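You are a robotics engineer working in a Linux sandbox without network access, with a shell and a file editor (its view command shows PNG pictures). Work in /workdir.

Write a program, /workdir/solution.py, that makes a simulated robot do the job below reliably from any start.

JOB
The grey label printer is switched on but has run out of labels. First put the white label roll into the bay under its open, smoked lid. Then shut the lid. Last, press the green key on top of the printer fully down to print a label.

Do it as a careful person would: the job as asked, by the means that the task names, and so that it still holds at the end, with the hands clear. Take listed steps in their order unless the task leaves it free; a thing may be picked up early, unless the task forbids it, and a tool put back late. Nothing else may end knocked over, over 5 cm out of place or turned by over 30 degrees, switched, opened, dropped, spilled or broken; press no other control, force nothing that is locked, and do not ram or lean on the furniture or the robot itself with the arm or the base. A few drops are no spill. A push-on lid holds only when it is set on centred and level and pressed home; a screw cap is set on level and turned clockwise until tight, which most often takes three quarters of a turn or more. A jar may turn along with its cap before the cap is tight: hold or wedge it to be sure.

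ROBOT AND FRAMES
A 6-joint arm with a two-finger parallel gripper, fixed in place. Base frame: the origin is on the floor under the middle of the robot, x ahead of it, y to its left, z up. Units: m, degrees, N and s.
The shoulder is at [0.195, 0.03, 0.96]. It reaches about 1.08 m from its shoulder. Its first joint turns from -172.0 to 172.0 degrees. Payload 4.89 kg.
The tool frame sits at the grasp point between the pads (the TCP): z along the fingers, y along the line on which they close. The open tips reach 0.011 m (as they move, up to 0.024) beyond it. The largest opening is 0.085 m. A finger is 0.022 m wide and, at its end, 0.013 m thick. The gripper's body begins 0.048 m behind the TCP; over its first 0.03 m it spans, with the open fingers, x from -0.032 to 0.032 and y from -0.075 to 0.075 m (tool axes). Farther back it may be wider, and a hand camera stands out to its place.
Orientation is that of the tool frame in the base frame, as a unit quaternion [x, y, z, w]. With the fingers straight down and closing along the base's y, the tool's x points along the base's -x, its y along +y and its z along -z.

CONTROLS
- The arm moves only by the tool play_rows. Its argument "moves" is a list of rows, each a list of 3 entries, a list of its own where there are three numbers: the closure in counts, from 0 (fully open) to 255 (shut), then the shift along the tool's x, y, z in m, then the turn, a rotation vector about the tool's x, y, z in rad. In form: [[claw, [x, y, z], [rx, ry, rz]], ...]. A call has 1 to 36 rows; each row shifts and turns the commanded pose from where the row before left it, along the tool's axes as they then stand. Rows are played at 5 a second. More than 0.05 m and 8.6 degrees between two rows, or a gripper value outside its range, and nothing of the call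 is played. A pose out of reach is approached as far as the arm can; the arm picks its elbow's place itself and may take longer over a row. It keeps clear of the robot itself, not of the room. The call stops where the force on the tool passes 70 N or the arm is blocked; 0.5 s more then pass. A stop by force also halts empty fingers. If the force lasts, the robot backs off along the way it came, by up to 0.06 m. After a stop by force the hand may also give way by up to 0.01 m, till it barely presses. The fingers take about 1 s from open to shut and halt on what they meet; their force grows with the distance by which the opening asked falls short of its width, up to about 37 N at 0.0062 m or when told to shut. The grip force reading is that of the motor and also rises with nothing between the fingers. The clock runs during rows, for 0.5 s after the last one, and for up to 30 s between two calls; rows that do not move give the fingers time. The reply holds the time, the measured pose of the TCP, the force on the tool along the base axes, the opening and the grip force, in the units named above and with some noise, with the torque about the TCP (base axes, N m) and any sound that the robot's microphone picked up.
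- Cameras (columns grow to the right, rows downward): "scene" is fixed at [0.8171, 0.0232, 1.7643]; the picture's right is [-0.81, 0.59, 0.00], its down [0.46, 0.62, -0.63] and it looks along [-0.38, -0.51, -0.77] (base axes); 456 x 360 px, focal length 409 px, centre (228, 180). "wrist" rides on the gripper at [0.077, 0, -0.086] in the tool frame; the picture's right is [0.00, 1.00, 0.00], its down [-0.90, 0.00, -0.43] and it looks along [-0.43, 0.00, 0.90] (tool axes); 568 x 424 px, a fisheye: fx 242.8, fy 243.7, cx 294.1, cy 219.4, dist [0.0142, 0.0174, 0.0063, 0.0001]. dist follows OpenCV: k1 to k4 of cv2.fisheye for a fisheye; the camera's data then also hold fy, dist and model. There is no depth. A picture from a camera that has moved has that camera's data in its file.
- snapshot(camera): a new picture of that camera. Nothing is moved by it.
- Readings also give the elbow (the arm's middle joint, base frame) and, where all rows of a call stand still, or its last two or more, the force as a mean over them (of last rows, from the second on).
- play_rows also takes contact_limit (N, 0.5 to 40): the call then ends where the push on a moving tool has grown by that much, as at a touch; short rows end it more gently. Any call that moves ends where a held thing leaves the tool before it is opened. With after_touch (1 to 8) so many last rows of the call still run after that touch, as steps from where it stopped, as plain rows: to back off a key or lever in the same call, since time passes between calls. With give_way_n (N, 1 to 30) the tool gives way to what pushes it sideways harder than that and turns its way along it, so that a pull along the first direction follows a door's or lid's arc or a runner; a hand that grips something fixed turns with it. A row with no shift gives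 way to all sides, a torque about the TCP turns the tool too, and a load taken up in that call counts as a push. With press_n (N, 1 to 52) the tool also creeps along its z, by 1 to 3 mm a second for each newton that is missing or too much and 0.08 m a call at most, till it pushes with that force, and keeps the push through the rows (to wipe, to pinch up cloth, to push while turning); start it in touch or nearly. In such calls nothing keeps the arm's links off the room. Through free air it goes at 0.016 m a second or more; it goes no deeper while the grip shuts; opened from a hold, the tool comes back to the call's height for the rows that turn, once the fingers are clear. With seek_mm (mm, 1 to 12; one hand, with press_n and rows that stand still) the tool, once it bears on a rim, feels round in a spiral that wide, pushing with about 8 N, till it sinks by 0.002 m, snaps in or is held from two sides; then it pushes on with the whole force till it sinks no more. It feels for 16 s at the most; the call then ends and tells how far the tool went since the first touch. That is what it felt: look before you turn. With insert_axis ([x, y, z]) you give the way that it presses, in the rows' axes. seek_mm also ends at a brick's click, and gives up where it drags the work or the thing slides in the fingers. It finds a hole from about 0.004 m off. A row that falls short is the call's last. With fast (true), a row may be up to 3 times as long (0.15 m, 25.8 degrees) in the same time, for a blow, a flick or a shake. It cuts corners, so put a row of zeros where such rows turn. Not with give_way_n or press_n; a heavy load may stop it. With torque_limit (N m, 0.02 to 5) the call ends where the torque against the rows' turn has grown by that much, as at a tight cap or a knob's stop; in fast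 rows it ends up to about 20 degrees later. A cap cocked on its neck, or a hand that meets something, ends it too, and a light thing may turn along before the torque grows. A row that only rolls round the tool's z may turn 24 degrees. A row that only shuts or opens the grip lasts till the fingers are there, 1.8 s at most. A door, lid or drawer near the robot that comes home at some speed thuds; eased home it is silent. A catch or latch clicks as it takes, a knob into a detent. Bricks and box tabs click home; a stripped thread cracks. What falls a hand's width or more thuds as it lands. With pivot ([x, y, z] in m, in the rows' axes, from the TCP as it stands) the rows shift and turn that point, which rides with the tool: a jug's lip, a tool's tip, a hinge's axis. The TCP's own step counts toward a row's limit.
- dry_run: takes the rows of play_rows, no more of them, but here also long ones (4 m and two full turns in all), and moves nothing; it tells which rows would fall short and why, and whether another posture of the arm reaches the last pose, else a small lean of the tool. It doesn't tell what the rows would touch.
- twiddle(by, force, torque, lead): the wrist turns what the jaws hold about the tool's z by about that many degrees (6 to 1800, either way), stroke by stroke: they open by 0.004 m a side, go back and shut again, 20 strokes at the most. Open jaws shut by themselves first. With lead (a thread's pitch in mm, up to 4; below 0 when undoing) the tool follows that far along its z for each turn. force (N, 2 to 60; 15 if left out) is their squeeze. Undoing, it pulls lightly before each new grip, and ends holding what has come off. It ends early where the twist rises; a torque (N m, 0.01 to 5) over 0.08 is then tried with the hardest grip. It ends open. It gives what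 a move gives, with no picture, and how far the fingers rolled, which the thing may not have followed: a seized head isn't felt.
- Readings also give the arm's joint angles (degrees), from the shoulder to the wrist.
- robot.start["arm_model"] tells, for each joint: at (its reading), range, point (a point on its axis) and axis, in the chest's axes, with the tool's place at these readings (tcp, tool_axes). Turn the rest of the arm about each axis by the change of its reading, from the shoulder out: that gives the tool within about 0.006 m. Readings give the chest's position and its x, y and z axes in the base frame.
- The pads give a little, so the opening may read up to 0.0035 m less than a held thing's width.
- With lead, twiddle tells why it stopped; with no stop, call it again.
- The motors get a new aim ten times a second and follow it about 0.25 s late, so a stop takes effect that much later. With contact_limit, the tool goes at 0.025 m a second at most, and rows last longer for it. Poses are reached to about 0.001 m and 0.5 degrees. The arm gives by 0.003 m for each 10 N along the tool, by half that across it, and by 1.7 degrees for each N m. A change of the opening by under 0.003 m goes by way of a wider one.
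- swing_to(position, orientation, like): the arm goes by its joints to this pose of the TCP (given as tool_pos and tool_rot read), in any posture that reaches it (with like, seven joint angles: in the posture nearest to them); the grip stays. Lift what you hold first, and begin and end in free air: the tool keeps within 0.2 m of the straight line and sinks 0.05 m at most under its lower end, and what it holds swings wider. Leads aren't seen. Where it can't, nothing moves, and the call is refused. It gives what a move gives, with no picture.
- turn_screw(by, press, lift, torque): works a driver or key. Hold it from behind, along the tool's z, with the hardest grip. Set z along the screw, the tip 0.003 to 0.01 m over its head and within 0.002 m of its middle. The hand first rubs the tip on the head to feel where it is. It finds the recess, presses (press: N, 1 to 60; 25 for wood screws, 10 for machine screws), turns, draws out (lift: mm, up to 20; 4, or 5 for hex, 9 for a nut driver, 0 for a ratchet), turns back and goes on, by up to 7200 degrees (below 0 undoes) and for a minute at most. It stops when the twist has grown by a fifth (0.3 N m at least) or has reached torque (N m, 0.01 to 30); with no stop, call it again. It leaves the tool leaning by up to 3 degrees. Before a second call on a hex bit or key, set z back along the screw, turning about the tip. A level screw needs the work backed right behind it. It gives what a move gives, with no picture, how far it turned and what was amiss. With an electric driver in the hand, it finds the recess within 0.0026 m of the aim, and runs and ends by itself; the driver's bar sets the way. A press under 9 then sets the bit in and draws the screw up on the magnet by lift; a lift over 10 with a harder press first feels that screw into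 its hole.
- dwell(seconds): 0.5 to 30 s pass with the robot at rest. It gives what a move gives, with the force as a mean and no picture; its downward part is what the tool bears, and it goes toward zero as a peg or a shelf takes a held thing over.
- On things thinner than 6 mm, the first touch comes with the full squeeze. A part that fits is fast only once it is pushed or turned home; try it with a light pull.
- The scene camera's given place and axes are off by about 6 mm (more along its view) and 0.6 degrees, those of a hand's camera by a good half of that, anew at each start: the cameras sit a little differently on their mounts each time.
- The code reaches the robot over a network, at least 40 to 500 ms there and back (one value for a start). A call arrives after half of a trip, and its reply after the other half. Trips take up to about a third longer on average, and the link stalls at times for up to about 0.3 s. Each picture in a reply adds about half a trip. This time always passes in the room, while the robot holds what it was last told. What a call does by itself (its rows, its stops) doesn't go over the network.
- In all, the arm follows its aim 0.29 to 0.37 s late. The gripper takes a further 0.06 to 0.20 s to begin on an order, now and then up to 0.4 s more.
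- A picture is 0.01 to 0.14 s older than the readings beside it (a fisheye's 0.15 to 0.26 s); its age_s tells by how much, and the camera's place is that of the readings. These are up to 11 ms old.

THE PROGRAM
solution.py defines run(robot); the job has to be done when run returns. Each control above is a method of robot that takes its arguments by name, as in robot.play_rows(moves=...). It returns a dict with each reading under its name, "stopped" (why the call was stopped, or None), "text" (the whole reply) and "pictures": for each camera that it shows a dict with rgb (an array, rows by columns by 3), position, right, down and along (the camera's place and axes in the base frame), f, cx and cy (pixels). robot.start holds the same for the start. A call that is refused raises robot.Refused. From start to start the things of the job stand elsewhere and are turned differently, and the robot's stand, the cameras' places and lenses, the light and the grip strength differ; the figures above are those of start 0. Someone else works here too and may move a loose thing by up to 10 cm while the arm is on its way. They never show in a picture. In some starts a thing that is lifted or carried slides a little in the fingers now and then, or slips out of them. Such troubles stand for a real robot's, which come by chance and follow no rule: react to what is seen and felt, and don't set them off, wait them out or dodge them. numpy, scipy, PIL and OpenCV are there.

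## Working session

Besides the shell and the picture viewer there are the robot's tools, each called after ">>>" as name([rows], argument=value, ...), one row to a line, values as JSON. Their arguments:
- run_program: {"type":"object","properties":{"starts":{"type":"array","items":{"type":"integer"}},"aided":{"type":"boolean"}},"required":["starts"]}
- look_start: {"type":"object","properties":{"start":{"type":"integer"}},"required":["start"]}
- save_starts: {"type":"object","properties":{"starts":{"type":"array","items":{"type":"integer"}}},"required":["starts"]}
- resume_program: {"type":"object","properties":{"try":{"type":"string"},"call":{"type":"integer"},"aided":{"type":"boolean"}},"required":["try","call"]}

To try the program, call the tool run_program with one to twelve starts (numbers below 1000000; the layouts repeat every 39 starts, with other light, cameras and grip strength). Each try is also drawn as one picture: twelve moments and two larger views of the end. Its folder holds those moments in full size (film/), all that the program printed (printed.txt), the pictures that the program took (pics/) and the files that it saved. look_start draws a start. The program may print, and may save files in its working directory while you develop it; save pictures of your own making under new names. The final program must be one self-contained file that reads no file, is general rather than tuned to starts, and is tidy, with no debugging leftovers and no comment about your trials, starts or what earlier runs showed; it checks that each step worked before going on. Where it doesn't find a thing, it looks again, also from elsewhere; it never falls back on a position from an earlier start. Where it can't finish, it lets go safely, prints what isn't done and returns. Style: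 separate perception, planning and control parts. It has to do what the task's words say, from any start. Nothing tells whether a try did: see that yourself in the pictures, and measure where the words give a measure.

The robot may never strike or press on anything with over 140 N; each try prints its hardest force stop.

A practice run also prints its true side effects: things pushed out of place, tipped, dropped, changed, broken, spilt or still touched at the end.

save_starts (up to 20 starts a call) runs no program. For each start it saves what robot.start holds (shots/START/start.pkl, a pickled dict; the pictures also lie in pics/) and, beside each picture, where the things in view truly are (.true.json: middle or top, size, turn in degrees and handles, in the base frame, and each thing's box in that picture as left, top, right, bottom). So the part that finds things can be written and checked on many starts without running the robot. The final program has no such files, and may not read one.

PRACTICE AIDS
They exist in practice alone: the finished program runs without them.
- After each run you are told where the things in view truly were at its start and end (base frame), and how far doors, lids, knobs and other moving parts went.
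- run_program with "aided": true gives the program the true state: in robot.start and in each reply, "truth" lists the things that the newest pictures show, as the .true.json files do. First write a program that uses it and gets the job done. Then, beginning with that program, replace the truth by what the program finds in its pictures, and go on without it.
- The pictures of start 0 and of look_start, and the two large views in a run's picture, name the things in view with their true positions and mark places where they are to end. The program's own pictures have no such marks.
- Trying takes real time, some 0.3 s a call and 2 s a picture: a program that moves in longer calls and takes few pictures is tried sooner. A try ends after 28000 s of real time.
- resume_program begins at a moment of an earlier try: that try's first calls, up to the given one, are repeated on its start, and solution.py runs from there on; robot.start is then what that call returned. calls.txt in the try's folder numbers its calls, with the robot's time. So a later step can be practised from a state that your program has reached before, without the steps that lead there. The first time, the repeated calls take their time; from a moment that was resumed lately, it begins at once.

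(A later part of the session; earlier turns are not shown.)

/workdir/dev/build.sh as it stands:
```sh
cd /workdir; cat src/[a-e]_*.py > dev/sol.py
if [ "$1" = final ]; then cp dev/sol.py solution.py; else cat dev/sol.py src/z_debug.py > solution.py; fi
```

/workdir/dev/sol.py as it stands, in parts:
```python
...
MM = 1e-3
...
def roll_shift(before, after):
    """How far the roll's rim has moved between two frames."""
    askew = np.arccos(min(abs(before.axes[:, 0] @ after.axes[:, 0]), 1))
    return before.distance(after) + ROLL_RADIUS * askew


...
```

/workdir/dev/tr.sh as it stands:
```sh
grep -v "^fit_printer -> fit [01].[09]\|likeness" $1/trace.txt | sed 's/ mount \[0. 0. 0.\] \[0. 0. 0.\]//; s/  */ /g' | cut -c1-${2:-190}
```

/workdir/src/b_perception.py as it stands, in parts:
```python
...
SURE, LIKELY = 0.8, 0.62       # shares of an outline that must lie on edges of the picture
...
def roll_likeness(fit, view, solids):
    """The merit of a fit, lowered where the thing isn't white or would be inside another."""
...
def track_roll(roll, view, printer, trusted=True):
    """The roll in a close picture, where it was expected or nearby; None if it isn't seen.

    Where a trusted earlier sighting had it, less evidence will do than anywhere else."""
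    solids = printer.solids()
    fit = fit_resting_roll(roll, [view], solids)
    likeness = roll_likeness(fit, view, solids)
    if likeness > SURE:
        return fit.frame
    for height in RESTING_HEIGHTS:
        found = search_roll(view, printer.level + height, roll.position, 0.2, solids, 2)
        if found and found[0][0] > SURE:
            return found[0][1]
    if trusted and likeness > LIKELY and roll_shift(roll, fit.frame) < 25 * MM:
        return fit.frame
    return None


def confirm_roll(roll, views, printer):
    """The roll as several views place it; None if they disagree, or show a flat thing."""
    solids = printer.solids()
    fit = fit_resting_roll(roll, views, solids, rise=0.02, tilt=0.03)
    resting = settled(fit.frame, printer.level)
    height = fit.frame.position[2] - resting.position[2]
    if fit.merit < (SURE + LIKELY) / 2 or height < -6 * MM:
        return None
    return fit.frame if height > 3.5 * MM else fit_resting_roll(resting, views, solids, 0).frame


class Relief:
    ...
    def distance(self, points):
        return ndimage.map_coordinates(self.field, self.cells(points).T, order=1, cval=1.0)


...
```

```bash
cd /workdir; cat src/c_planning.py src/d_control.py
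```

```text
# ======================================================================================
# Planning
# ======================================================================================

OPEN_GAP = 85.3 * MM
CRUISE_HEIGHT = 105 * MM       # the hand and its load cross the counter's clutter above this
LOOK_HEIGHT = 200 * MM         # finger tips are above the lid, whatever its angle
SAFE_HEIGHT = 245 * MM         # the hand is above the tall things at the back as well
GRIP_DEPTH = 21 * MM           # how far the finger tips reach down over the roll
BAY_DEPTH = 15 * MM            # how far the finger tips fit into the bay beside the roll


def tool_pose(position, heading, lean=np.zeros(3)):
    """Fingers down, with the camera behind them as seen along `heading`, then leaned."""
    return Pose(position, turn(lean, 1) @ turn(Z, heading) @ np.diag([-1, 1, -1]))


def lean_towards(direction, angle):
    """The rotation vector that points the fingers towards a compass direction."""
    return angle * np.array([np.sin(direction), -np.cos(direction), 0])


def attitude(tool):
    """The heading and the lean of a tool pose."""
    lean = unit(np.cross(-Z, tool.axes[:, 2])) * np.arccos(np.clip(-tool.axes[2, 2], -1, 1))
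    return bearing(-turn(lean, -1) @ tool.axes[:, 0]), lean


def backed_off(tool, distance):
    return tool.shifted(-distance * tool.axes[:, 2])


def held_by_ends(load):
    """Whether a roll, given in the tool's frame, has its flat ends against the pads."""
    return abs(load.axes[1, 0]) > np.cos(45 * DEG)


def gripped(tool, roll):
    """The roll in the tool's frame, once the pads have centred it and turned it square."""
    load = tool.inverse() @ roll
    axis = load.axes[:, 0]
    squared = unit(axis * (Y if held_by_ends(load) else X + Z))
    return Pose(load.position * (X + Z), turn(np.cross(axis, squared), 1) @ load.axes)


def holds(roll):
    """Ways to hold the roll: (drawback, tool pose, opening on the way in, width that is held).

    Only a lying roll that is held by its ends can go into the bay; any other hold serves to
    lay it down where it can be taken that way."""
    axis = bearing(roll.axes[:, 0])
    by_ends = 0, ROLL_WIDTH, GRIP_DEPTH - ROLL_RADIUS
    by_sides = 9, 2 * ROLL_RADIUS, 7 * MM
    if stands_upright(roll):
        kinds = [(*by_sides, facing) for facing in np.arange(0, 360, 20) * DEG]
        pitches, slides = (-58, -45, -20, 0, 20, 35, 45), (0,)
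    else:
        kinds = [(*kind, axis + angle * DEG) for kind, angle
                 in [(by_ends, 90), (by_ends, -90), (by_sides, 0), (by_sides, 180)]]
        pitches, slides = range(-56, 57, 8), (0, 9, -9)
    for (drawback, width, overlap, facing), pitch, tilt, slide, spare in itertools.product(
            kinds, pitches, (0, 15, -15), slides, (20, 10)):
        tool = tool_pose(roll.position, facing, lean_towards(facing, pitch * DEG))
        tool.axes = turn(lean_towards(facing + 90 * DEG, tilt * DEG), 1) @ tool.axes
        tool = tool.nudged([slide * MM, 0, overlap - finger_reach(width), 0, 0, 0])
        drawback += abs(tilt) / 4 + abs(slide) / 4 + (20 - spare) / 5
        if stands_upright(roll) and abs(pitch) < 25:       # too steep to turn it over
            drawback += 15
        yield drawback, tool, width + spare * MM, width


class Grasp(NamedTuple):
    hover: Pose        # over the clutter
    near: Pose         # from here the way leads along the fingers
    pose: Pose
    gap: float
    width: float


class Kinematics:
    """The arm's joints, from the model that the robot gives at the start."""

    ELBOW = 2

    def __init__(self, start):
        model = start['arm_model']
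        self.real = np.linalg.norm(model['axis'], axis=1) > 0
        self.points, self.axes = (np.array(model[key])[self.real] for key in ('point', 'axis'))
        self.home = np.array(model['at'])[self.real] * DEG
        self.limits = np.array(model['range'])[self.real] * DEG + np.array([4, -4]) * DEG
        self.limits[self.ELBOW, 0] += 12 * DEG       # a straight arm moves poorly
        self.chest = Pose(start['chest position'], np.transpose(start['chest axes']))
        self.tool = Pose(model['tcp'], np.transpose(model['tool_axes']))
        self.base = self.chest.place(self.points[0])

    def forward(self, joints):
        """The tool's pose, and a point on each joint's axis with that axis."""
        frame, points, axes = self.chest, [], []
        for point, axis, change in zip(self.points, unit(self.axes), joints - self.home):
            points.append(frame.place(point))
            axes.append(frame.axes @ axis)
            rotation = turn(axis, change)
            frame = frame @ Pose(point - rotation @ point, rotation)
        return frame @ self.tool, np.array(points), np.array(axes)

    def solve(self, tool, joints=None):
        """Joint angles for a pose, in the posture of the start; None where it is out of reach."""
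        joints = self.home if joints is None else joints
        for _ in range(40):
            now, points, axes = self.forward(joints)
            step = now.step_to(tool)
            error = np.r_[now.axes @ step[:3], now.axes @ step[3:]]
            if np.abs(error).max() < 5e-4:
                joints = np.r_[joints[:-1], wrap(joints[-1])]
                inside = np.all((joints > self.limits[:, 0]) & (joints < self.limits[:, 1]))
                return joints if inside else None
            slopes = np.vstack([np.cross(axes, now.position - points).T, axes.T])
            change = np.linalg.solve(slopes.T @ slopes + 1e-4 * np.eye(6), slopes.T @ error)
            joints = joints + np.clip(change, -0.3, 0.3)
            if joints[self.ELBOW] < 0:
                break
        return None

    def links(self, joints):
        """Points along the forearm and the wrist."""
        points = self.forward(joints)[1][self.ELBOW:]
        return np.vstack([np.linspace(a, b, 12) for a, b in zip(points, points[1:])])

    def outward(self, position):
        return bearing(position - self.base)


class Planner:
    """Finds ways for the hand, at one opening and with one load, around the printer."""

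    MARGIN, TIGHT_MARGIN = 12 * MM, 2.5 * MM
    LINK_RADIUS = 50 * MM

    def __init__(self, kinematics, level, solids, gap, load=None):
        self.kinematics, self.level, self.solids = kinematics, level, solids
        self.skin = hand_solid(Pose(np.zeros(3)), gap).skin()
        if load is not None:
            self.skin = np.vstack([self.skin, roll_solid(load).skin()])

    def variant(self, gap, load=None):
        return Planner(self.kinematics, self.level, self.solids, gap, load)

    def underside(self, tool):
        """The height of the lowest point of the hand or its load over the counter."""
        return tool.place(self.skin)[:, 2].min() - self.level

    def room(self, points):
        return min([points[:, 2].min() - self.level,
                    *(solid.distance(points).min() for solid in self.solids)])

    def clearance(self, tool, joints):
        return min(self.room(tool.place(self.skin)),
                   self.room(self.kinematics.links(joints)) - self.LINK_RADIUS)

    def reaches(self, poses):
        return all(self.kinematics.solve(pose) is not None for pose in poses)

    def allows(self, poses, margin=MARGIN):
        """Whether the arm can pass through these closely spaced poses."""
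        joints = None
        for pose in poses:
            before, joints = joints, self.kinematics.solve(pose, joints)
            if joints is None or self.clearance(pose, joints) < margin:
                return False
            if before is not None and np.abs(joints - before).max() > np.pi:
                return False
        return True

    def line(self, start, goal):
        """Poses along a straight line; the hand turns the way that its last joint allows."""
        (heading, lean), (goal_heading, goal_lean) = attitude(start), attitude(goal)
        swing = wrap(goal_heading - heading)
        first, last = self.kinematics.solve(start), self.kinematics.solve(goal)
        if first is not None and last is not None:
            by_joints = (last[0] - first[0]) - (last[-1] - first[-1])
            swing = by_joints + wrap(swing - by_joints)
        turning = abs(swing) + np.linalg.norm(goal_lean - lean)
        count = int(max(start.distance(goal) / (20 * MM), turning / (7 * DEG))) + 1
        return [tool_pose(start.position + share * (goal.position - start.position),
                          heading + share * swing, lean + share * (goal_lean - lean))
                for share in np.arange(1, count + 1) / count]

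    def raised(self, tool, height, spare_lean):
        """The pose lifted till its underside is at a height, leaned as far as reach needs."""
        heading, lean = attitude(tool)
        outward = self.kinematics.outward(tool.position)
        for angle in np.arange(0, 41, 5) * DEG:
            pose = tool_pose(tool.position, heading, lean + lean_towards(outward, angle))
            pose = pose.shifted(max(height - self.underside(pose), 0) * Z)
            if self.reaches([pose]):
                angle += spare_lean * (angle > 0)
                return tool_pose(pose.position, heading, lean + lean_towards(outward, angle))
        return None

    def routes(self, start, goal):
        """Clear ways to the goal, as lists of legs: up, across and down, the lowest first;
        then the same with a step to the side at one end."""
        def ends_at(pose):
            aside = turn(Z, self.kinematics.outward(pose.position)) @ Y * 0.15
            return [[pose], [pose.shifted(aside), pose], [pose.shifted(-aside), pose]]

        ends = [(pose, self.kinematics.solve(pose)) for pose in (start, goal)]
        if ends[1][1] is None:
            return
        margin = min([self.MARGIN, *(0.8 * self.clearance(*end) - 0.5 * MM
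                                     for end in ends if end[1] is not None)])
        lowest = np.clip(max(map(self.underside, (start, goal))), CRUISE_HEIGHT, SAFE_HEIGHT)
        starts, goals = ends_at(start), ends_at(goal)
        for first, last in [(0, 0), (0, 1), (0, 2), (1, 0), (2, 0)]:
            for rise, spare_lean in itertools.product((0, 30, 60, 95, 130), (0, 10)):
                tops = [self.raised(end[0], lowest + rise * MM, spare_lean * DEG)
                        for end in (starts[first], goals[last])]
                if None not in tops:
                    stops = [*starts[first][::-1], *tops, *goals[last]]
                    legs = [self.line(a, b) for a, b in zip(stops, stops[1:])
                            if a.distance(b) > 0.2 * MM or a.angle(b) > 0.2 * DEG]
                    if self.allows(sum(legs, []), margin):
                        yield legs
                        break

    def viewpoints(self, camera, target, distance, heading, pitch=0, height=LOOK_HEIGHT,
                   screens=()):
        """Poses from which the hand's camera has the target above its fingers, the best first.

        The `screens` must leave most of a roll at the target in sight."""
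        sight = camera.axes @ turn(X, 18 * DEG) @ Z
        outward = self.kinematics.outward(target)
        swings = (0, 25, -25, 60, -60) + (100, -100, 140, -140, 180) * bool(screens)
        wanted = roll_solid(Pose(target)).skin()
        for share, lean, swing in itertools.product((0.15, 0.4), (0, 12, 24, 36, 48), swings):
            facing = heading + swing * DEG
            pose = tool_pose(target, facing, lean_towards(facing, pitch)
                             + lean_towards(outward, lean * DEG))
            pose = pose.shifted(-pose.axes @ (camera.position + distance * sight))
            rise = max(height - self.underside(pose), 0)
            pose = pose.shifted(pose.axes @ sight * rise / (pose.axes @ sight)[2])
            eye = pose.place(camera.position)
            hidden = sum(solid.hides(eye, wanted).mean() for solid in screens)
            if hidden < share and self.allows([pose]):
                yield pose

    def awkwardness(self, tool, heading):
        """Grows with lean (more so towards the robot, or with the camera low) and with turn."""
        facing, lean = attitude(tool)
        outward = turn(Z, self.kinematics.outward(tool.position)) @ X
        lean = np.linalg.norm(lean) - 0.4 * tool.axes[:, 2] @ outward - min(tool.axes[2, 0], 0)
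        return lean / (10 * DEG) + abs(wrap(facing - heading)) / np.pi

    def approach(self, goal, margin):
        """Poses (hover, near, goal) that lead down to a goal on the counter; or None."""
        near = backed_off(goal, 35 * MM)
        if not self.allows([goal, *self.line(goal, near)], margin):
            return None
        hover = self.raised(near, CRUISE_HEIGHT, 0)
        clear = hover is not None and self.allows(self.line(near, hover), margin)
        return (hover, near, goal) if clear else None

    def grasps(self, roll, heading, places):
        """Grasps of the roll that lead on to the bay or to one of these places, the best first."""
        variant, options = functools.lru_cache(None)(self.variant), []
        for drawback, tool, gap, width in holds(roll):
            points = tool.place(variant(gap).skin)
            room = self.room(points) if roll_distance(roll, points).min() > 3 * MM else 0
            if room > self.TIGHT_MARGIN:
                drawback += self.awkwardness(tool, heading) + 0.7 * max(9 - room / MM, 0)
                options.append((drawback, tool, gap, width, min(0.8 * room, 6 * MM)))
        for _, tool, gap, width, margin in sorted(options, key=lambda option: option[0]):
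            way = variant(gap).approach(tool, margin)
            load = gripped(tool, roll)
            if way and (held_by_ends(load) or any(self.lay_downs(load, heading, places))):
                yield Grasp(*way, gap, width)

    def lay_downs(self, load, heading, places):
        """Ways (hover, near, goal) to put a held roll on these places, in their order.

        It is laid on its side unless the hand would have to lie nearly flat for that."""
        axis = load.axes[:, 0]
        pitch = 0 if held_by_ends(load) else wrap(2 * np.arctan2(-axis[2], axis[0])) / 2
        height = ROLL_RADIUS
        if abs(pitch) > 65 * DEG:
            pitch, height = pitch - np.sign(pitch) * 90 * DEG, ROLL_WIDTH / 2
        opened = self.variant(2 * ROLL_RADIUS + 14 * MM)
        for place in places:
            tools = [tool_pose(place + height * Z, facing, lean_towards(facing, pitch))
                     for facing in heading + np.arange(0, 360, 30) * DEG]
            for tool in sorted(tools, key=lambda tool: self.awkwardness(tool, heading)):
                way = opened.approach(tool.shifted(-tool.axes @ load.position), 5 * MM)
                if way:
                    yield self.raised(way[0], CRUISE_HEIGHT, 0) or way[0], *way[1:]


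def bay_poses(printer, load):
    """The pose over the bay and the one to let go in, for a roll that is held at `load`."""
    tool = tool_pose(printer.frame.place(Printer.BAY), printer.heading)
    hanging = tool.axes @ load.position
    along = printer.frame.axes[:, 1]
    height = max(Printer.TOP - Printer.BAY[2] - BAY_DEPTH + finger_reach(ROLL_WIDTH),
                 ROLL_RADIUS - hanging[2] + 2 * MM)
    release = tool.shifted(height * Z - along * np.clip(hanging @ along + 3 * MM, -0.01, 0.01))
    return release.shifted(80 * MM * Z), release


def lid_sweep(printer, first, last, pitch):
    """Poses in which an edge of the shut fingers' tips takes the lid from one angle to another."""
    side = np.sign(first - last)       # the lid's outer face is pushed to shut it
    tool = tool_pose(np.zeros(3), printer.heading, lean_towards(printer.heading, pitch))
    tool = tool.shifted(-tool.axes @ [side * 11 * MM, 0, finger_reach(0)])
    spot = np.array([0, -72, 4] if side > 0 else [0, -82, -4]) * MM
    touches = [printer.lid_frame(angle).place(spot) for angle in np.linspace(first, last, 20)]
    run_up = [touches[0] + side * back * printer.frame.axes[:, 1]
              for back in np.arange(26, 0, -6) * MM]
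    return [tool.shifted(point) for point in run_up + touches]


def key_pose(printer):
    """The pose in which the shut fingers' tips just touch the key."""
    return backed_off(tool_pose(printer.frame.place(Printer.KEY), printer.heading), finger_reach(0))


# ======================================================================================
# Control
# ======================================================================================

class Setback(Exception):
    """A step did not go as planned."""


class NoWay(Setback):
    """The hand cannot get where it is wanted."""


class Slip(Setback):
    """What was held has left the fingers."""


class Arm:
    """Moves the hand by rows and keeps track of where it has been told to be."""

    STRIDE, TWIST = 40 * MM, 8 * DEG
    MOST_ROWS = 36

    def __init__(self, robot):
        self.robot = robot
        self.reading = robot.start
        self.aim = self.pose
        self.claw = 0
        self.holding = False
        self.sounds = ''

    @property
    def pose(self):
        return Pose(self.reading['tool_pos'],
                    Rotation.from_quat(self.reading['tool_rot']).as_matrix())

    @property
    def gap(self):
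        return self.reading['finger_gap']

    @property
    def push(self):
        """The force with which the hand bears on what is under it."""
        return self.reading.get('mean force', self.reading['contact_force'])[2]

    def rows(self, poses):
        steps = [before.step_to(pose) for before, pose in zip([self.aim, *poses], poses)]
        return [[self.claw, step[:3].tolist(), step[3:].tolist()] for step in steps]

    def can_follow(self, legs):
        """Ask the robot whether it would get along these legs, clear of its own body."""
        poses = sum(legs, [])
        poses = poses[::-1][::len(poses) // self.MOST_ROWS + 1][::-1]
        return not poses or 'fall short' not in self.robot.dry_run(moves=self.rows(poses))['text']

    def play(self, poses, **options):
        """One row for each pose. Returns whether the rows were played to their end."""
        for first in range(0, len(poses), self.MOST_ROWS):
            batch = poses[first:first + self.MOST_ROWS]
            self.reading = self.robot.play_rows(moves=self.rows(batch), **options)
            self.sounds += str(self.reading.get('heard', ''))
            short = any(key.startswith('out of reach') for key in self.reading)
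            ended = short or self.reading['stopped'] is not None
            self.aim = self.pose if ended else batch[-1]
            if self.holding and (self.gap < 30 * MM or 'left the tool' in self.reading['text']):
                self.holding = False
                raise Slip('the roll slipped out of the fingers')
            if ended:
                return False
        return True

    def steps(self, poses, stride):
        """The way along the poses in even rows that shorten towards its end."""
        lengths = [max(a.distance(b), a.angle(b) * stride / self.TWIST, 1e-6)
                   for a, b in zip(poses, poses[1:])]
        marks = np.r_[0, np.cumsum(lengths)]
        left, size = [0], 1.5 * MM
        while left[-1] + size < marks[-1]:
            left.append(left[-1] + size)
            size = min(2.5 * size, stride)
        rows = []
        for mark in marks[-1] - np.array(left[::-1]):
            i = min(np.searchsorted(marks, mark, side='right') - 1, len(lengths) - 1)
            share = (mark - marks[i]) / lengths[i]
            rows.append(poses[i].nudged(poses[i].step_to(poses[i + 1]) * share))
        return rows

    def follow(self, legs, stride=STRIDE):
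        """Go through free air along these legs, and come to rest in the last pose."""
        rows = [self.aim]
        for leg in legs:
            rows += self.steps([rows[-1], *leg], stride)
        goal = rows[-1]
        for _ in range(3):
            if not self.play(rows[1:] + [goal] * 2):
                raise Setback('the arm was held up on its way')
            if self.pose.distance(goal) < 1.5 * MM and self.pose.angle(goal) < DEG:
                return
            self.aim = self.pose
            rows = [self.aim, *self.steps([self.aim, goal], 4 * MM)]
        self.aim = self.pose

    def feel(self, poses, limit, stride=2 * MM):
        """Go gently through the poses. Returns whether a touch of `limit` newtons ended it."""
        return not self.play(self.steps([self.aim, *poses], stride), contact_limit=limit)

    def press(self, force):
        """Bear on what the fingers touch with this force."""
        self.play([self.aim] * 9, press_n=force)
        self.aim = self.pose

    def withdraw(self, distance):
        """Back straight out of wherever the fingers are."""
        self.play(self.steps([self.aim, backed_off(self.aim, distance)], 10 * MM))
        self.aim = self.pose

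    def set_gap(self, gap):
        claw = int(round(255 * (1 - gap / OPEN_GAP)))
        if claw != self.claw:
            self.claw, self.holding = claw, False
            self.play([self.aim])

    def grip(self, width):
        """Shut the fingers; returns whether they met something of this width."""
        self.set_gap(0)
        self.holding = abs(self.gap - width) < 4 * MM
        return self.holding

    def wait(self, seconds):
        self.reading = self.robot.dwell(seconds=seconds)

    def view(self, camera, mount=np.zeros(6), picture=None):
        picture = picture or self.robot.snapshot(camera=camera)['pictures'][camera]
        on_hand = camera == 'wrist'
        return View(picture, hand_solid(self.pose, self.gap, not on_hand), mount * on_hand)
```

```bash
cd /workdir; cat src/e_job.py; cat src/z_debug.py; cat dev/mkscen.py
```

```text
# ======================================================================================
# The job
# ======================================================================================

class Job:
    """Strings perception, planning and control together, and checks every step."""

    def __init__(self, robot):
        self.robot = robot
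        self.arm = Arm(robot)
        self.kinematics = Kinematics(robot.start)
        scene, wrist = (self.arm.view(camera, picture=robot.start['pictures'][camera])
                        for camera in ('scene', 'wrist'))
        self.first_views = [scene, wrist]
        self.workplace = scene.focus(COUNTER_HEIGHT)
        self.camera = self.arm.pose.inverse() @ wrist.camera
        self.mount = np.zeros(6)   # correction of the camera's place on the hand
        self.printer = None
        self.clutter = []          # what else stands around the roll
        self.roll = None           # where the roll was last known to be
        self.load = None           # the roll in the tool's frame, while it is held
        self.places = []           # where it may be laid down
        self.spoilt = []           # grasps that have come to nothing

    # ---- getting about ----

    @property
    def level(self):
        return self.printer.level if self.printer else COUNTER_HEIGHT

    def planner(self, printer=None):
        printer = printer or self.printer
        return Planner(self.kinematics, self.level,
                       printer.solids() + self.clutter if printer else [],
                       self.arm.gap, self.load if self.arm.holding else None)

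    def travel(self, options):
        """Go to the first of these (pose, ...) options that there is a way to, and return it."""
        planner = self.planner()
        for option in itertools.islice(options, 8):
            for legs in planner.routes(self.arm.aim, option[0]):
                if self.arm.can_follow(legs):
                    self.arm.follow(legs, 25 * MM if self.arm.holding else Arm.STRIDE)
                    return option
        raise NoWay('there is no clear way for the hand')

    def look(self):
        return self.arm.view('wrist', self.mount)

    def look_at(self, *target, **options):
        self.travel(zip(self.planner().viewpoints(self.camera, *target, **options)))
        return self.look()

    def look_around(self):
        """Pictures from three more places around the present one."""
        here = self.arm.aim
        outward = turn(Z, self.kinematics.outward(here.position))
        for shift in [(-20, 90, 0), (-120, 0, 0), (-20, -90, 0)]:
            with contextlib.suppress(NoWay):
                self.travel([[here.shifted(outward @ shift * MM)]])
                yield self.look()

    def survey(self, middle):
        """Pictures of the counter around a place: from the fixed camera, then from the hand."""
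        yield self.arm.view('scene')
        outward = self.kinematics.outward(middle)
        for radius, direction in [(0, 0), (0.25, 90), (0.25, 150), (0.25, -90), (0.45, 100)]:
            target = middle + turn(Z, outward + direction * DEG) @ X * radius
            with contextlib.suppress(NoWay):
                yield self.look_at(target, 0.4, self.kinematics.outward(target), height=SAFE_HEIGHT)
        yield self.arm.view('scene')

    # ---- the printer ----

    def find_printer(self):
        lid_angle = self.printer.lid_angle if self.printer else Printer.LID_OPEN
        earlier = [] if self.printer else self.first_views
        for view in itertools.chain(earlier, self.survey(self.workplace)):
            printer = search_printer(view, self.level, self.workplace, 0.65, lid_angle)
            if printer:
                self.printer = printer
                return
        raise Setback('the printer was not found')

    def update_printer(self, view):
        """Take the printer's place from a picture; returns how far it is from where it was."""
        held = [roll_solid(self.arm.pose @ self.load)] if self.arm.holding else []
        printer = track_printer(self.printer, view, held)
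        if printer is None:
            self.find_printer()
            raise Setback('the printer was not where it was expected')
        before, self.printer = self.printer.frame, printer
        return before.distance(printer.frame) + 0.1 * before.angle(printer.frame)

    def look_at_printer(self, distance=0.245, swing=0, pitch=0):
        """A picture of the printer from a pose that suits where it now stands."""
        for _ in range(3):
            view = self.look_at(self.printer.frame.place([0, 0, 55 * MM]), distance,
                                self.printer.heading + swing, pitch=pitch)
            if self.update_printer(view) < 30 * MM:
                return view
        raise Setback('the printer keeps moving')

    def measure_printer(self):
        """Find the printer, and learn from it how the camera really sits on the hand."""
        if self.printer is None:
            self.find_printer()
        views = [self.look_at_printer(distance, swing * DEG, pitch * DEG) for distance, swing, pitch
                 in [(0.34, 0, 0), (0.28, 90, -15), (0.26, 0, 20), (0.28, -90, -15), (0.245, 0, 0)]]
        fit = calibrate(self.printer, views)
        if fit.support < 0.9:
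            raise Setback('the pictures of the printer disagree')
        self.printer, self.mount = Printer(fit.frame), fit.mount
        self.first_views[1:] = [view.remounted(fit.mount) for view in views[:2]]

    # ---- the roll ----

    def sightings(self):
        """Lists of what looks like the roll, each from another place or another picture."""
        def search(view):
            return search_roll(view, self.level, middle, 0.65, self.printer.solids(), 4)

        middle = self.printer.frame.position
        earlier, self.first_views = self.first_views, []
        yield [found for view in earlier for found in search(view)]
        if self.roll is not None:
            yield [(SURE, self.roll)]
            yield search_roll_on_printer(self.look_at_printer(), self.printer)[:1]
        yield from map(search, self.survey(middle))

    def guesses(self):
        """Where the roll may be, the likeliest places first."""
        for sightings in self.sightings():
            sightings.sort(key=lambda found: -found[0])
            yield from (guess for likeness, guess in sightings[:3] if likeness > LIKELY)

    def find_roll(self):
        """Look closely at each guess till the roll is found; map what stands around it."""
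        self.clutter, refuted = [], []
        for guess in self.guesses():
            if any(guess.distance(other) < 30 * MM for other in refuted):
                continue
            refuted.append(guess)
            with contextlib.suppress(NoWay):
                views = [self.look_at(guess.position, 0.28, self.printer.heading,
                                      height=SAFE_HEIGHT, screens=self.printer.solids())]
                roll = track_roll(guess, views[0], self.printer)
                if roll is not None:
                    views += self.look_around()
                    roll = confirm_roll(roll, views, self.printer)
                if roll is not None:
                    known = [*self.printer.solids(), roll_solid(roll)]
                    self.clutter = [Relief(views, self.level, roll.position, known)]
                    return roll
        raise Setback('the roll was not found')

    def grasps(self, roll, printer):
        grasps = self.planner(printer).grasps(roll, attitude(self.arm.aim)[0], self.places)
        return (grasp for grasp in grasps if not any(map(grasp.pose.resembles, self.spoilt)))

    def hover_over(self, roll):
        """Go to where a grasp begins. If there is none, the lid is tipped forward to make room;
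        as a last resort the fingers feel their way through the clutter."""
        with contextlib.suppress(NoWay):
            return self.travel(self.grasps(roll, self.printer))
        tipped = Printer(self.printer.frame, Printer.LID_TIPPED)
        if self.printer.lid_angle == Printer.LID_OPEN and any(self.grasps(roll, tipped)):
            self.swing_lid(Printer.LID_OPEN + 5 * DEG, Printer.LID_TIPPED)
            self.arm.withdraw(50 * MM)
            self.arm.set_gap(OPEN_GAP)
        else:
            self.clutter = []
        return self.travel(self.grasps(roll, self.printer))

    def reach_for(self, roll):
        """Bring the open fingers round the roll, following it if it moves."""
        seen_from = None
        for _ in range(8):
            self.roll = roll
            grasp = self.hover_over(roll)
            self.arm.set_gap(grasp.gap)
            if seen_from and grasp.hover.resembles(seen_from):
                if self.arm.feel([grasp.near, grasp.pose], 3, 4 * MM):
                    self.spoilt.append(grasp.pose)
                else:
                    self.arm.follow([])
                    seen = track_roll(roll, self.look(), self.printer, trusted=False)
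                    if seen is None or roll_shift(roll, seen) < 8 * MM:
                        return grasp, roll
                self.arm.follow([[grasp.near, grasp.hover]], 15 * MM)
            seen_from, roll = self.arm.pose, track_roll(roll, self.look(), self.printer)
            if roll is None:
                self.spoilt.append(grasp.pose)
                raise Setback('the roll was not where it was expected')
        raise Setback('the fingers did not get round the roll')

    def pick_up(self, roll):
        grasp, roll = self.reach_for(roll)
        self.load = gripped(self.arm.pose, roll)
        if not self.arm.grip(grasp.width):
            self.arm.set_gap(grasp.gap)
        self.arm.follow([[grasp.near, grasp.hover]], 15 * MM)
        if not self.arm.holding:
            raise Setback('the fingers did not shut on the roll')

    def lay_down(self):
        """Put the roll on the bare counter and leave it there."""
        here = self.arm.aim
        places = sorted(self.places, key=lambda place: np.linalg.norm(place - here.position))
        ways = self.planner().lay_downs(self.load, attitude(here)[0], places)
        hover, near, goal = self.travel(ways)
        self.arm.follow([[near]], 15 * MM)
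        self.arm.feel([goal, goal.shifted(-8 * MM * Z)], 2)
        self.roll, self.clutter = settled(self.arm.pose @ self.load, self.level), []
        self.arm.set_gap(self.arm.gap + 14 * MM)
        self.arm.follow([[near, hover]], 15 * MM)

    def put_roll_into_bay(self):
        for _ in range(4):
            self.travel([bay_poses(self.printer, self.load)])
            view = self.look()
            self.load = self.arm.pose.inverse() @ held_roll(self.arm.pose @ self.load, view)
            if self.update_printer(view) < 4 * MM:
                break
        else:
            raise Setback('the printer keeps moving')
        over, release = bay_poses(self.printer, self.load)
        self.arm.follow([[over]])
        self.arm.feel([release], 3, 3 * MM)
        if self.arm.pose.distance(release) > 18 * MM:
            raise Setback('the roll did not go into the bay')
        self.arm.set_gap(self.arm.gap + 3 * MM)
        self.arm.follow([[over]], 10 * MM)

    def load_roll(self):
        for _ in range(4):
            if not self.arm.holding:
                view = self.look_into_bay()
                if roll_in_bay(self.printer, view):
                    return
                self.places = bare_places(self.printer, view)
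                self.pick_up(self.find_roll())
            if held_by_ends(self.load) and self.printer.lid_angle == Printer.LID_OPEN:
                break
            self.lay_down()
        else:
            raise Setback('the roll could not be taken by its ends')
        self.put_roll_into_bay()
        if not roll_in_bay(self.printer, self.look_into_bay()):
            raise Setback('the roll is not to be seen in the bay')

    # ---- the lid and the key ----

    def swing_lid(self, first, last):
        """Push the lid from one angle to another; returns the pose in which that ends."""
        self.arm.set_gap(0)
        planner = self.planner()
        sweeps = (lid_sweep(self.printer, first, last, pitch * DEG) for pitch in range(0, 33, 8))
        _, sweep = self.travel((sweep[0], sweep) for sweep in sweeps if planner.reaches(sweep))
        if self.arm.feel(sweep, 4, 5 * MM):
            raise Setback('the lid did not swing freely')
        self.printer.lid_angle = last
        return sweep[-1]

    def look_into_bay(self):
        """A picture of the printer with its lid up."""
        if self.printer.lid_angle < Printer.LID_OPEN:
            self.swing_lid(Printer.LID_TIPPED - 10 * DEG, Printer.LID_OPEN)
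            self.arm.withdraw(40 * MM)
        self.arm.set_gap(OPEN_GAP)
        return self.look_at_printer()

    def shut_lid(self):
        self.look_at_printer()
        self.arm.sounds = ''
        ajar = 8 * DEG
        home = self.swing_lid(Printer.LID_OPEN + 5 * DEG, ajar).shifted(-72 * MM * np.sin(ajar) * Z)
        self.arm.feel([home.shifted(-6 * MM * Z)], 6)
        if 'click' not in self.arm.sounds:
            self.arm.press(12)
        down = self.arm.pose.position[2] - home.position[2] < 3 * MM
        latched = 'click' in self.arm.sounds
        self.arm.withdraw(30 * MM)
        self.arm.set_gap(OPEN_GAP)
        view = self.look_at_printer()
        shut = down and (latched or bay_is_covered(self.printer, view))
        self.printer.lid_angle = 0 if shut else Printer.LID_OPEN
        if not shut:
            raise Setback('the lid did not come home')

    def press_key(self):
        self.arm.set_gap(0)
        for _ in range(4):
            self.travel([[backed_off(key_pose(self.printer), 70 * MM)]])
            if self.update_printer(self.look()) < 4 * MM:
                break
        else:
            raise Setback('the printer keeps moving')
        touch = key_pose(self.printer)
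        self.arm.follow([[backed_off(touch, 15 * MM)], [backed_off(touch, 4 * MM)]], 15 * MM)
        self.arm.sounds = ''
        self.arm.press(10)
        force, sunk = self.arm.push, touch.position[2] - self.arm.pose.position[2]
        clicked = 'click' in self.arm.sounds
        self.arm.withdraw(60 * MM)
        if force < 6 or not (clicked or abs(sunk - Printer.KEY_TRAVEL) < 1.5 * MM):
            raise Setback('the key did not go fully down')

    # ---- the whole ----

    def attempt(self, step, tries):
        """Do a step, starting it afresh after a setback; returns whether it was done."""
        for _ in range(tries):
            try:
                step()
                return True
            except (Setback, self.robot.Refused) as setback:
                print(f'Setback: {setback}.')
                if isinstance(setback, Slip):
                    self.roll = settled(self.arm.pose @ self.load, self.level)
                self.get_clear()
        return False

    def get_clear(self):
        """Back out of any contact, and let things come to rest."""
        with contextlib.suppress(Setback, self.robot.Refused):
            self.arm.withdraw(np.clip(0.17 - self.planner().underside(self.arm.aim), 0.01, 0.08))
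        self.arm.wait(2)

    def finish(self):
        """Lay down anything that is still held, and take the open hand away."""
        with contextlib.suppress(Setback, self.robot.Refused):
            if self.arm.holding:
                self.lay_down()
            if self.printer:
                self.travel(zip(self.planner().viewpoints(
                    self.camera, self.printer.frame.position, 0.3, self.printer.heading)))
            self.arm.set_gap(OPEN_GAP)


def run(robot):
    job = Job(robot)
    steps = [('find the printer', job.measure_printer, 3),
             ('put the roll into the bay', job.load_roll, 10),
             ('shut the lid', job.shut_lid, 4),
             ('press the print key', job.press_key, 3)]
    while steps and job.attempt(*steps[0][1:]):
        steps.pop(0)
    job.finish()
    print('Not done: ' + '; '.join(step[0] for step in steps) + '.' if steps else 'Done.')


# ---- DEBUG ----
def _debug():
    import time, pickle
    np.set_printoptions(precision=1, suppress=True, linewidth=200)
    LOG = open('trace.txt', 'w')
    J = {}
    def note(*a):
        print(*a, file=LOG); LOG.flush()
    def where(p):
        j = J.get('job')
        h, l = attitude(p)
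        if j is None or j.printer is None: return f'w{p.position*1e3} h{h/DEG:.0f} l{np.linalg.norm(l)/DEG:.0f}'
        return f'{j.printer.frame.local(p.position)*1e3} h{wrap(h-j.printer.heading)/DEG:.0f} l{np.linalg.norm(l)/DEG:.0f}'
    play = Arm.play
    def play2(self, poses, **o):
        try: return play(self, poses, **o)
        finally:
            r = self.reading
            note(f"  play n{len(poses)} {o or ''} t{r['t']:.0f} at {where(self.pose)} err {(self.pose.position-poses[-1].position)*1e3} F{np.array(r['contact_force'])} gap{r['finger_gap']*1e3:.1f}", (r['stopped'] or '')[:60], r.get('heard', ''), [k for k in r if k.startswith('out of')] or '')
    Arm.play = play2
    init = Job.__init__
    def init2(self, robot):
        J['job'] = self; init(self, robot)
    Job.__init__ = init2
    def show(x):
        if isinstance(x, Fit): return f'fit {x.support:.2f} n{x.count} {x.frame.position*1e3} mount {x.mount[:3]*1e3} {x.mount[3:]/DEG}'
        if isinstance(x, Printer): return f'printer {x.frame.position*1e3} {x.heading/DEG:.1f}'
        if isinstance(x, Pose): return f'pose {x.position*1e3} yaw {bearing(x.axes[:,0])/DEG:.1f}' + (' UP' if stands_upright(x) else '')
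        if isinstance(x, (list, tuple)): return '[' + ', '.join(show(y) for y in x[:3]) + ']'
        if isinstance(x, float): return f'{x:.2f}'
        return str(x)
    def wrapf(name):
        f = globals()[name]
        def g(*a, **k):
            t = time.process_time(); r = f(*a, **k); note(f'{name} -> {show(r)} ({time.process_time()-t:.1f}s)'); return r
        globals()[name] = g
    for n in 'search_printer fit_printer calibrate bay_is_covered search_roll search_roll_on_printer track_roll confirm_roll roll_in_bay held_roll'.split(): wrapf(n)
    rl = roll_likeness
    def rl2(fit, view, so):
        r = rl(fit, view, so)
        if r > 0.45: note(f'    likeness {r:.2f} n{fit.count} {show(fit.frame)}')
        return r
    globals()['roll_likeness'] = rl2
    for n in 'measure_printer load_roll find_roll reach_for lay_down swing_lid put_roll_into_bay shut_lid press_key get_clear finish'.split():
        def mk(n, f):
            def g(self, *a, **k):
                note('==', n)
                try: return f(self, *a, **k)
                except Setback as e: note('!!', n, e); raise
            return g
        setattr(Job, n, mk(n, getattr(Job, n)))
    ri = Relief.__init__
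    def ri2(self, *a):
        t = time.process_time(); ri(self, *a); J['n'] = J.get('n', 0) + 1; note(f'relief ({time.process_time()-t:.1f}s)')
        if 'DUMP' in globals(): pickle.dump(([(v.picture, v.camera.position, v.camera.axes, v.hand.frame.position, v.hand.frame.axes) for v in a[0]], a[1], a[2], [(k.frame.position, k.frame.axes) for k in a[3]]), open(f"relief{J['n']}.pkl", 'wb'))
    Relief.__init__ = ri2
    cf = Arm.can_follow
    def cf2(self, legs):
        r = cf(self, legs); note(('route ' if r else 'REFUSED ') + ' | '.join(where(l[-1]) for l in legs)); return r
    Arm.can_follow = cf2
    ho = Job.hover_over
    def ho2(self, roll):
        t = time.process_time(); g = ho(self, roll); note(f'grasp {where(g.pose)} xz{g.pose.axes[2,0]:.1f} gap{g.gap*1e3:.0f} w{g.width*1e3:.0f} roll {self.printer.frame.local(roll.position)*1e3} ({time.process_time()-t:.1f}s)'); return g
    Job.hover_over = ho2
_debug()
import sys,pickle,os
S=eval(sys.argv[1]); os.system('sh /workdir/dev/build.sh; cat /workdir/dev/scen.py >> /workdir/solution.py')
open('/workdir/solution.py','a').write('SCEN='+repr([([float(x) for x in pickle.load(open(f'/workdir/shots/{k}/start.pkl','rb'))['tool_pos']],v) for k,v in S.items()])+'\n')
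```

```bash
cd /workdir; cat dev/t24.py; cat dev/rv.py; ls runs | tail -8; sh dev/tr.sh runs/025_start24 170 | grep "^grasp\|^==\|confirm\|^!!\|stopped\|REFU\|track_roll\|on_printer" | head -50
```

```text
from rv import *
P,VS=run_pics('025_start24'); r=resting_roll([.4992,-.7766],.92+.0092,25.6*DEG); ims=[]
print([n for n,v in VS][12:26])
V=[v for n,v in VS if 70<=int(n[:3])<=84 and 'wrist' in n]
print(len(V))
for v in V:
    ims.append(viz.crop(v,r,roll_outline,P.solids(),size=240,half=50))
    top=r.position+[0,0,.022]; print([sample(v.rgb[...,k],v.project(top[None])) for k in range(3)])
f=fit_resting_roll(r,V[:4],P.solids(),rise=.02,tilt=.03); print(f.support,f.count,f.frame.position)
viz.sheet(ims,5)
from t19 import dataset
C=[]
for n,v,P,r in dataset():
    xs, ys = np.meshgrid(*[np.linspace(-12, 12, 5) * MM] * 2)
    top = r.position + np.column_stack([xs.ravel(), ys.ravel(), np.full(25, 22 * MM)])
    c=[np.median(sample(v.rgb[..., k], v.project(top))) for k in range(3)]
    C.append((1-min(c)/(max(c)+1),n,np.array(c)))
C.sort(key=lambda c:-c[0]); print(np.percentile([c[0] for c in C],[50,75,90,95,99]))
for c in C[:8]: print(c)
from t1 import *
from cam import load
import glob,re,viz
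def run_pics(run):
    d='/workdir/runs/'+run; tr=open(d+'/trace.txt').read()
    m=re.search(r'calibrate -> fit \S+ \S+ \[(.*?)\] mount \[(.*?)\] \[(.*?)\]',tr)
    C=np.array(m.group(1).split(),float)*MM; mount=np.r_[np.array(m.group(2).split(),float)*MM,np.array(m.group(3).split(),float)*DEG]
    P=Printer(Pose(C,turn(Z,-135*DEG)))
    c0=View(load(d+'/pics/000_wrist.png')).camera; camrel=Pose([.077,0,-.086],np.diag([-1,1,-1]).T@c0.axes)
    def V(f):
        v=View(load(f))
        if 'wrist' in f: v.hand=hand_solid(v.camera@camrel.inverse(),.085,False); v=v.remounted(mount)
        return v
    return P,[(f[-13:-4],V(f)) for f in sorted(glob.glob(d+'/pics/*.png'))]
023_start32
023_start35
023_start37
024_start1
024_start24
024_start28
025_start24
025_start28
== measure_printer
== find_roll
track_roll -> pose [ 646.7 -254.3 946.1] yaw 80.8 (0.1s)
confirm_roll -> pose [ 646.4 -254.1 946. ] yaw 80.9 (0.4s)
== reach_for
grasp [-276.7 -99.8 53. ] h36 l0 xz0.0 gap63 w43 roll [-276.7 -99.8 26. ] (2.5s)
track_roll -> pose [ 646.2 -254.5 946.2] yaw 80.9 (0.1s)
grasp [-276.3 -99.7 53.2] h36 l0 xz0.0 gap63 w43 roll [-276.3 -99.7 26.2] (2.3s)
track_roll -> pose [ 646.2 -254.1 946.3] yaw 80.8 (0.1s)
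 play n22 {'contact_limit': 2} t93 at [ -0.1 0.7 133.8] h0 l0 err [ 1. -0.6 10.8] F[ 1.4 -1.2 0. ] gap42.8 stopped in row 19: the force on the tool changed by as much 
== load_roll
== find_roll
search_roll_on_printer -> [[0.79, pose [ 522.4 -520.3 1024.3] yaw 43.1], [0.72, pose [ 521.5 -519.3 1024.3] yaw 43.1], [0.47, pose [ 489.7 -519.2 1023.6] yaw 44.5]] (13.0
track_roll -> pose [ 498.8 -721.5 1023.8] yaw 25.9 (4.7s)
confirm_roll -> pose [ 499.2 -776.6 955.2] yaw 25.6 (0.3s)
== reach_for
grasp [194.9 163.2 61.9] h-19 l8 xz-0.1 gap63 w43 roll [196.1 166.7 35.2] (2.6s)
track_roll -> None (4.0s)
!! reach_for the roll was not where it was expected
!! load_roll the roll was not where it was expected
== get_clear
== load_roll
== find_roll
track_roll -> None (4.2s)
search_roll_on_printer -> [[0.81, pose [ 522.7 -520.6 1024. ] yaw 43.1], [0.50, pose [ 488.9 -517.6 1025. ] yaw 134.7], [0.45, pose [ 519.5 -517.1 1024.7] yaw 43.3]] (11.
track_roll -> pose [ 499. -721.3 1023.8] yaw 25.6 (4.8s)
confirm_roll -> pose [ 499.5 -776.4 955.2] yaw 25.6 (0.3s)
== reach_for
grasp [192.2 156.3 59.9] h-19 l24 xz-0.4 gap63 w43 roll [195.8 166.7 35.3] (4.2s)
track_roll -> None (4.6s)
!! reach_for the roll was not where it was expected
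!! load_roll the roll was not where it was expected
== get_clear
== load_roll
== find_roll
track_roll -> None (4.3s)
search_roll_on_printer -> [[0.80, pose [ 522.6 -520.7 1024.1] yaw 43.1], [0.47, pose [ 488.3 -517.6 1024.7] yaw 134.7], [0.44, pose [ 518.9 -516.7 1024.9] yaw 44.0]] (8.0
track_roll -> pose [ 498.5 -721.2 1023.8] yaw 26.8 (4.1s)
confirm_roll -> pose [ 499.4 -775.7 956.3] yaw 25.6 (0.3s)
== reach_for
grasp [200.6 160.4 62.1] h-20 l17 xz-0.1 gap63 w43 roll [195.3 166.2 36.3] (5.1s)
track_roll -> None (3.6s)
!! reach_for the roll was not where it was expected
!! load_roll the roll was not where it was expected
== get_clear
== finish
```

```bash
cd /workdir; python3 - <<'E'
p='src/b_perception.py'; s=open(p).read()
s=s.replace("""            return found[0][1]
    if trusted and likeness > LIKELY and roll_shift(roll, fit.frame) < 25 * MM:
        return fit.frame
    return None
""","""            return found[0][1]
        if trusted and likeness > LIKELY and roll_shift(roll, fit.frame) < 25 * MM:
            return fit.frame
    return None
""")
s=s.replace("""    if fit.merit < (SURE + LIKELY) / 2 or height < -6 * MM:
        return None
""","""    likeness = np.median([roll_likeness(fit, view, solids) for view in views])
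    if likeness < (SURE + LIKELY) / 2 or height < -6 * MM or roll.distance(fit.frame) > 45 * MM:
        return None
""")
open(p,'w').write(s)
E
python3 dev/mkscen.py "{24:('end',(0,-1,78),0,0)}"; cat dev/scen.py | head -50
```

```text
def run(robot):
    job = Job(robot); job.measure_printer(); P = job.printer; arm = job.arm
    job.places = bare_places(P, job.look_into_bay())
    kind = min(SCEN, key=lambda e: np.linalg.norm(np.array(e[0]) - robot.start['tool_pos']))[1]
    print('scenario', kind)
    real = holds
    def only(f):
        globals()['holds'] = lambda r: (h for h in real(r) if f(h))
    def setup():
        if kind[0] != 'up' and kind[1][1] > 100 and abs(kind[1][0]) < 60 and job.printer.lid_angle == Printer.LID_OPEN:
            job.swing_lid(100 * DEG, 50 * DEG); arm.withdraw(.05); arm.set_gap(OPEN_GAP); job.look_at_printer()
        arm.set_gap(OPEN_GAP)
        roll = job.find_roll()
        try:
            if kind[0] == 'up':
                only(lambda h: h[3] > .05 and abs(h[1].axes[2, 1]) < .01 and -.66 < h[1].axes[2, 0] < -.5)
            if kind[0] == 'side': only(lambda h: h[3] > .05 and abs(h[1].axes[2, 0]) < .01)
            job.pick_up(roll)
        finally:
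            globals()['holds'] = real
        if kind[0] == 'up':
            axis = job.load.axes[:, 0]; pitch = wrap(2 * np.arctan2(-axis[2], axis[0])) / 2 - 90 * DEG
            place = P.frame.place(np.array([*kind[1], 21.5]) * MM); f = job.kinematics.outward(place) + np.pi if len(kind) < 3 else P.heading + kind[2] * DEG
            tool = tool_pose(place, f, lean_towards(f, pitch))
        else:
            place = P.frame.place(np.array([*kind[1][:2], 26 + sum(kind[1][2:])]) * MM); f = P.heading + kind[2] * DEG
            tool = tool_pose(place, f, lean_towards(f, kind[3] * DEG))
        tool = tool.shifted(-tool.axes @ job.load.position)
        job.clutter = []
        hover, near, goal = job.travel([job.planner().variant(.058).approach(tool, .0002)])
        arm.follow([[near]], .015); arm.feel([goal, goal.shifted(-.008 * Z)], 2); arm.set_gap(arm.gap + .012); arm.follow([[near, hover]], .015)
    if not job.attempt(setup, 4): return
    job.look_into_bay(); job.roll = resting_roll(P.frame.place([-.05, 0, 0]), P.level, 0) if len(kind[1]) > 2 else None; print('set up at', arm.reading['t'])
    steps = [('put the roll into the bay', job.load_roll, 3), ('shut the lid', job.shut_lid, 4), ('press the print key', job.press_key, 3)]
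    while steps and job.attempt(*steps[0][1:]): steps.pop(0)
    job.finish(); print([s[0] for s in steps])
```

>>> run_program(starts=[24])

```text
start 24: the program ran to its end; ended at 216 s after 112 calls; force stops 0; side effects: none; picture: runs/026_start24/film.png
truly, at the start (base frame, m): label roll middle [0.646, -0.254, 0.945], turned -99.0 degrees; label printer lid middle [0.594, -0.594, 1.048], turned to 95.0 degrees (shut 0.0, open 105.0); print key middle [0.482, -0.522, 1.0], slid to -0.0 (shut 0.0, open 0.002)
truly, at the end (base frame, m): label printer lid middle [0.558, -0.557, 1.003], turned to -0.0 degrees (shut 0.0, open 105.0); print key middle [0.482, -0.522, 1.0], slid to -0.0 (shut 0.0, open 0.002); label printer switch middle [0.516, -0.488, 1.004], slid to 0.012 (shut 0.0, open 0.012); label printer middle [0.52, -0.52, 0.959], turned -135.0 degrees; square sticky note pack middle [0.591, -0.721, 0.925], turned -102.0 degrees; square sticky note pack middle [0.496, -0.804, 0.925], turned -156.0 degrees; gel pen middle [0.768, -0.751, 0.991], turned -41.0 degrees; gel pen middle [0.748, -0.771, 0.991], turned 6.0 degrees; gel pen middle [0.808, -0.711, 0.991], turned -135.0 degrees; gel pen middle [0.709, -0.81, 0.991], turned 100.0 degrees; barcode reader switch middle [0.81, -0.396, 0.962], slid to 0.0 (shut 0.0, open 0.012); barcode reader middle [0.831, -0.484, 0.961], turned -135.0 degrees; gel pen middle [0.81, -0.754, 0.991], turned -166.0 degrees; square sticky note pack middle [0.637, -0.855, 0.925], turned -131.0 degrees; small sticky note pack middle [0.345, -0.847, 0.925], turned -130.0 degrees; square sticky note pack middle [0.422, -0.904, 0.925], turned -118.0 degrees
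truly, parts that move: label printer lid turns from 0 (shut) to 105 (open) degrees: 95 at the start, -0 to 95 on the way, -0 at the end; print key slides from 0 (shut) to 2 (open) mm: -0 at the start, -0 to 2 on the way, -0 at the end; label printer switch slides from 0 (shut) to 12 (open) mm: 12 at the start, 12 to 12 on the way, 12 at the end; barcode reader switch slides from 0 (shut) to 12 (open) mm: 0 at the start, 0 to 0 on the way, 0 at the end; kitchen scale tare button slides from 0 (shut) to 2 (open) mm: -0 at the start, -0 to -0 on the way, -0 at the end
scenario ('end', (0, -1, 78), 0, 0)
set up at 96.1
[]
```

```bash
cd /workdir; sh dev/build.sh; awk 'length>100' dev/sol.py; python3 -m pyflakes dev/sol.py 2>&1 | head; python3 - <<'E'
import re,ast
s=open('/workdir/dev/sol.py').read(); t=ast.parse(s)
names=set()
for n in ast.walk(t):
    if isinstance(n,(ast.FunctionDef,ast.ClassDef)): names.add(n.name)
    if isinstance(n,ast.Name) and isinstance(n.ctx,ast.Store): names.add(n.id)
    if isinstance(n,ast.Attribute) and isinstance(n.ctx,ast.Store): names.add(n.attr)
for n in sorted(names):
    if len(re.findall(r'\b'+n+r'\b',s))<2: print('once',n)
for f in ast.walk(t):
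    if isinstance(f,ast.FunctionDef):
        used={n.id for n in ast.walk(f) if isinstance(n,ast.Name) and isinstance(n.ctx,ast.Load)}
        for a in f.args.args:
            if a.arg not in used: print('unused arg',f.name,a.arg)
        st={n.id for n in ast.walk(f) if isinstance(n,ast.Name) and isinstance(n.ctx,ast.Store)}
        for v in st-used-{'_'}: print('unused local',f.name,v)
E
```

```text
python3.13: No module named pyflakes
once __getitem__
once __matmul__
once run
unused arg peaks self
```

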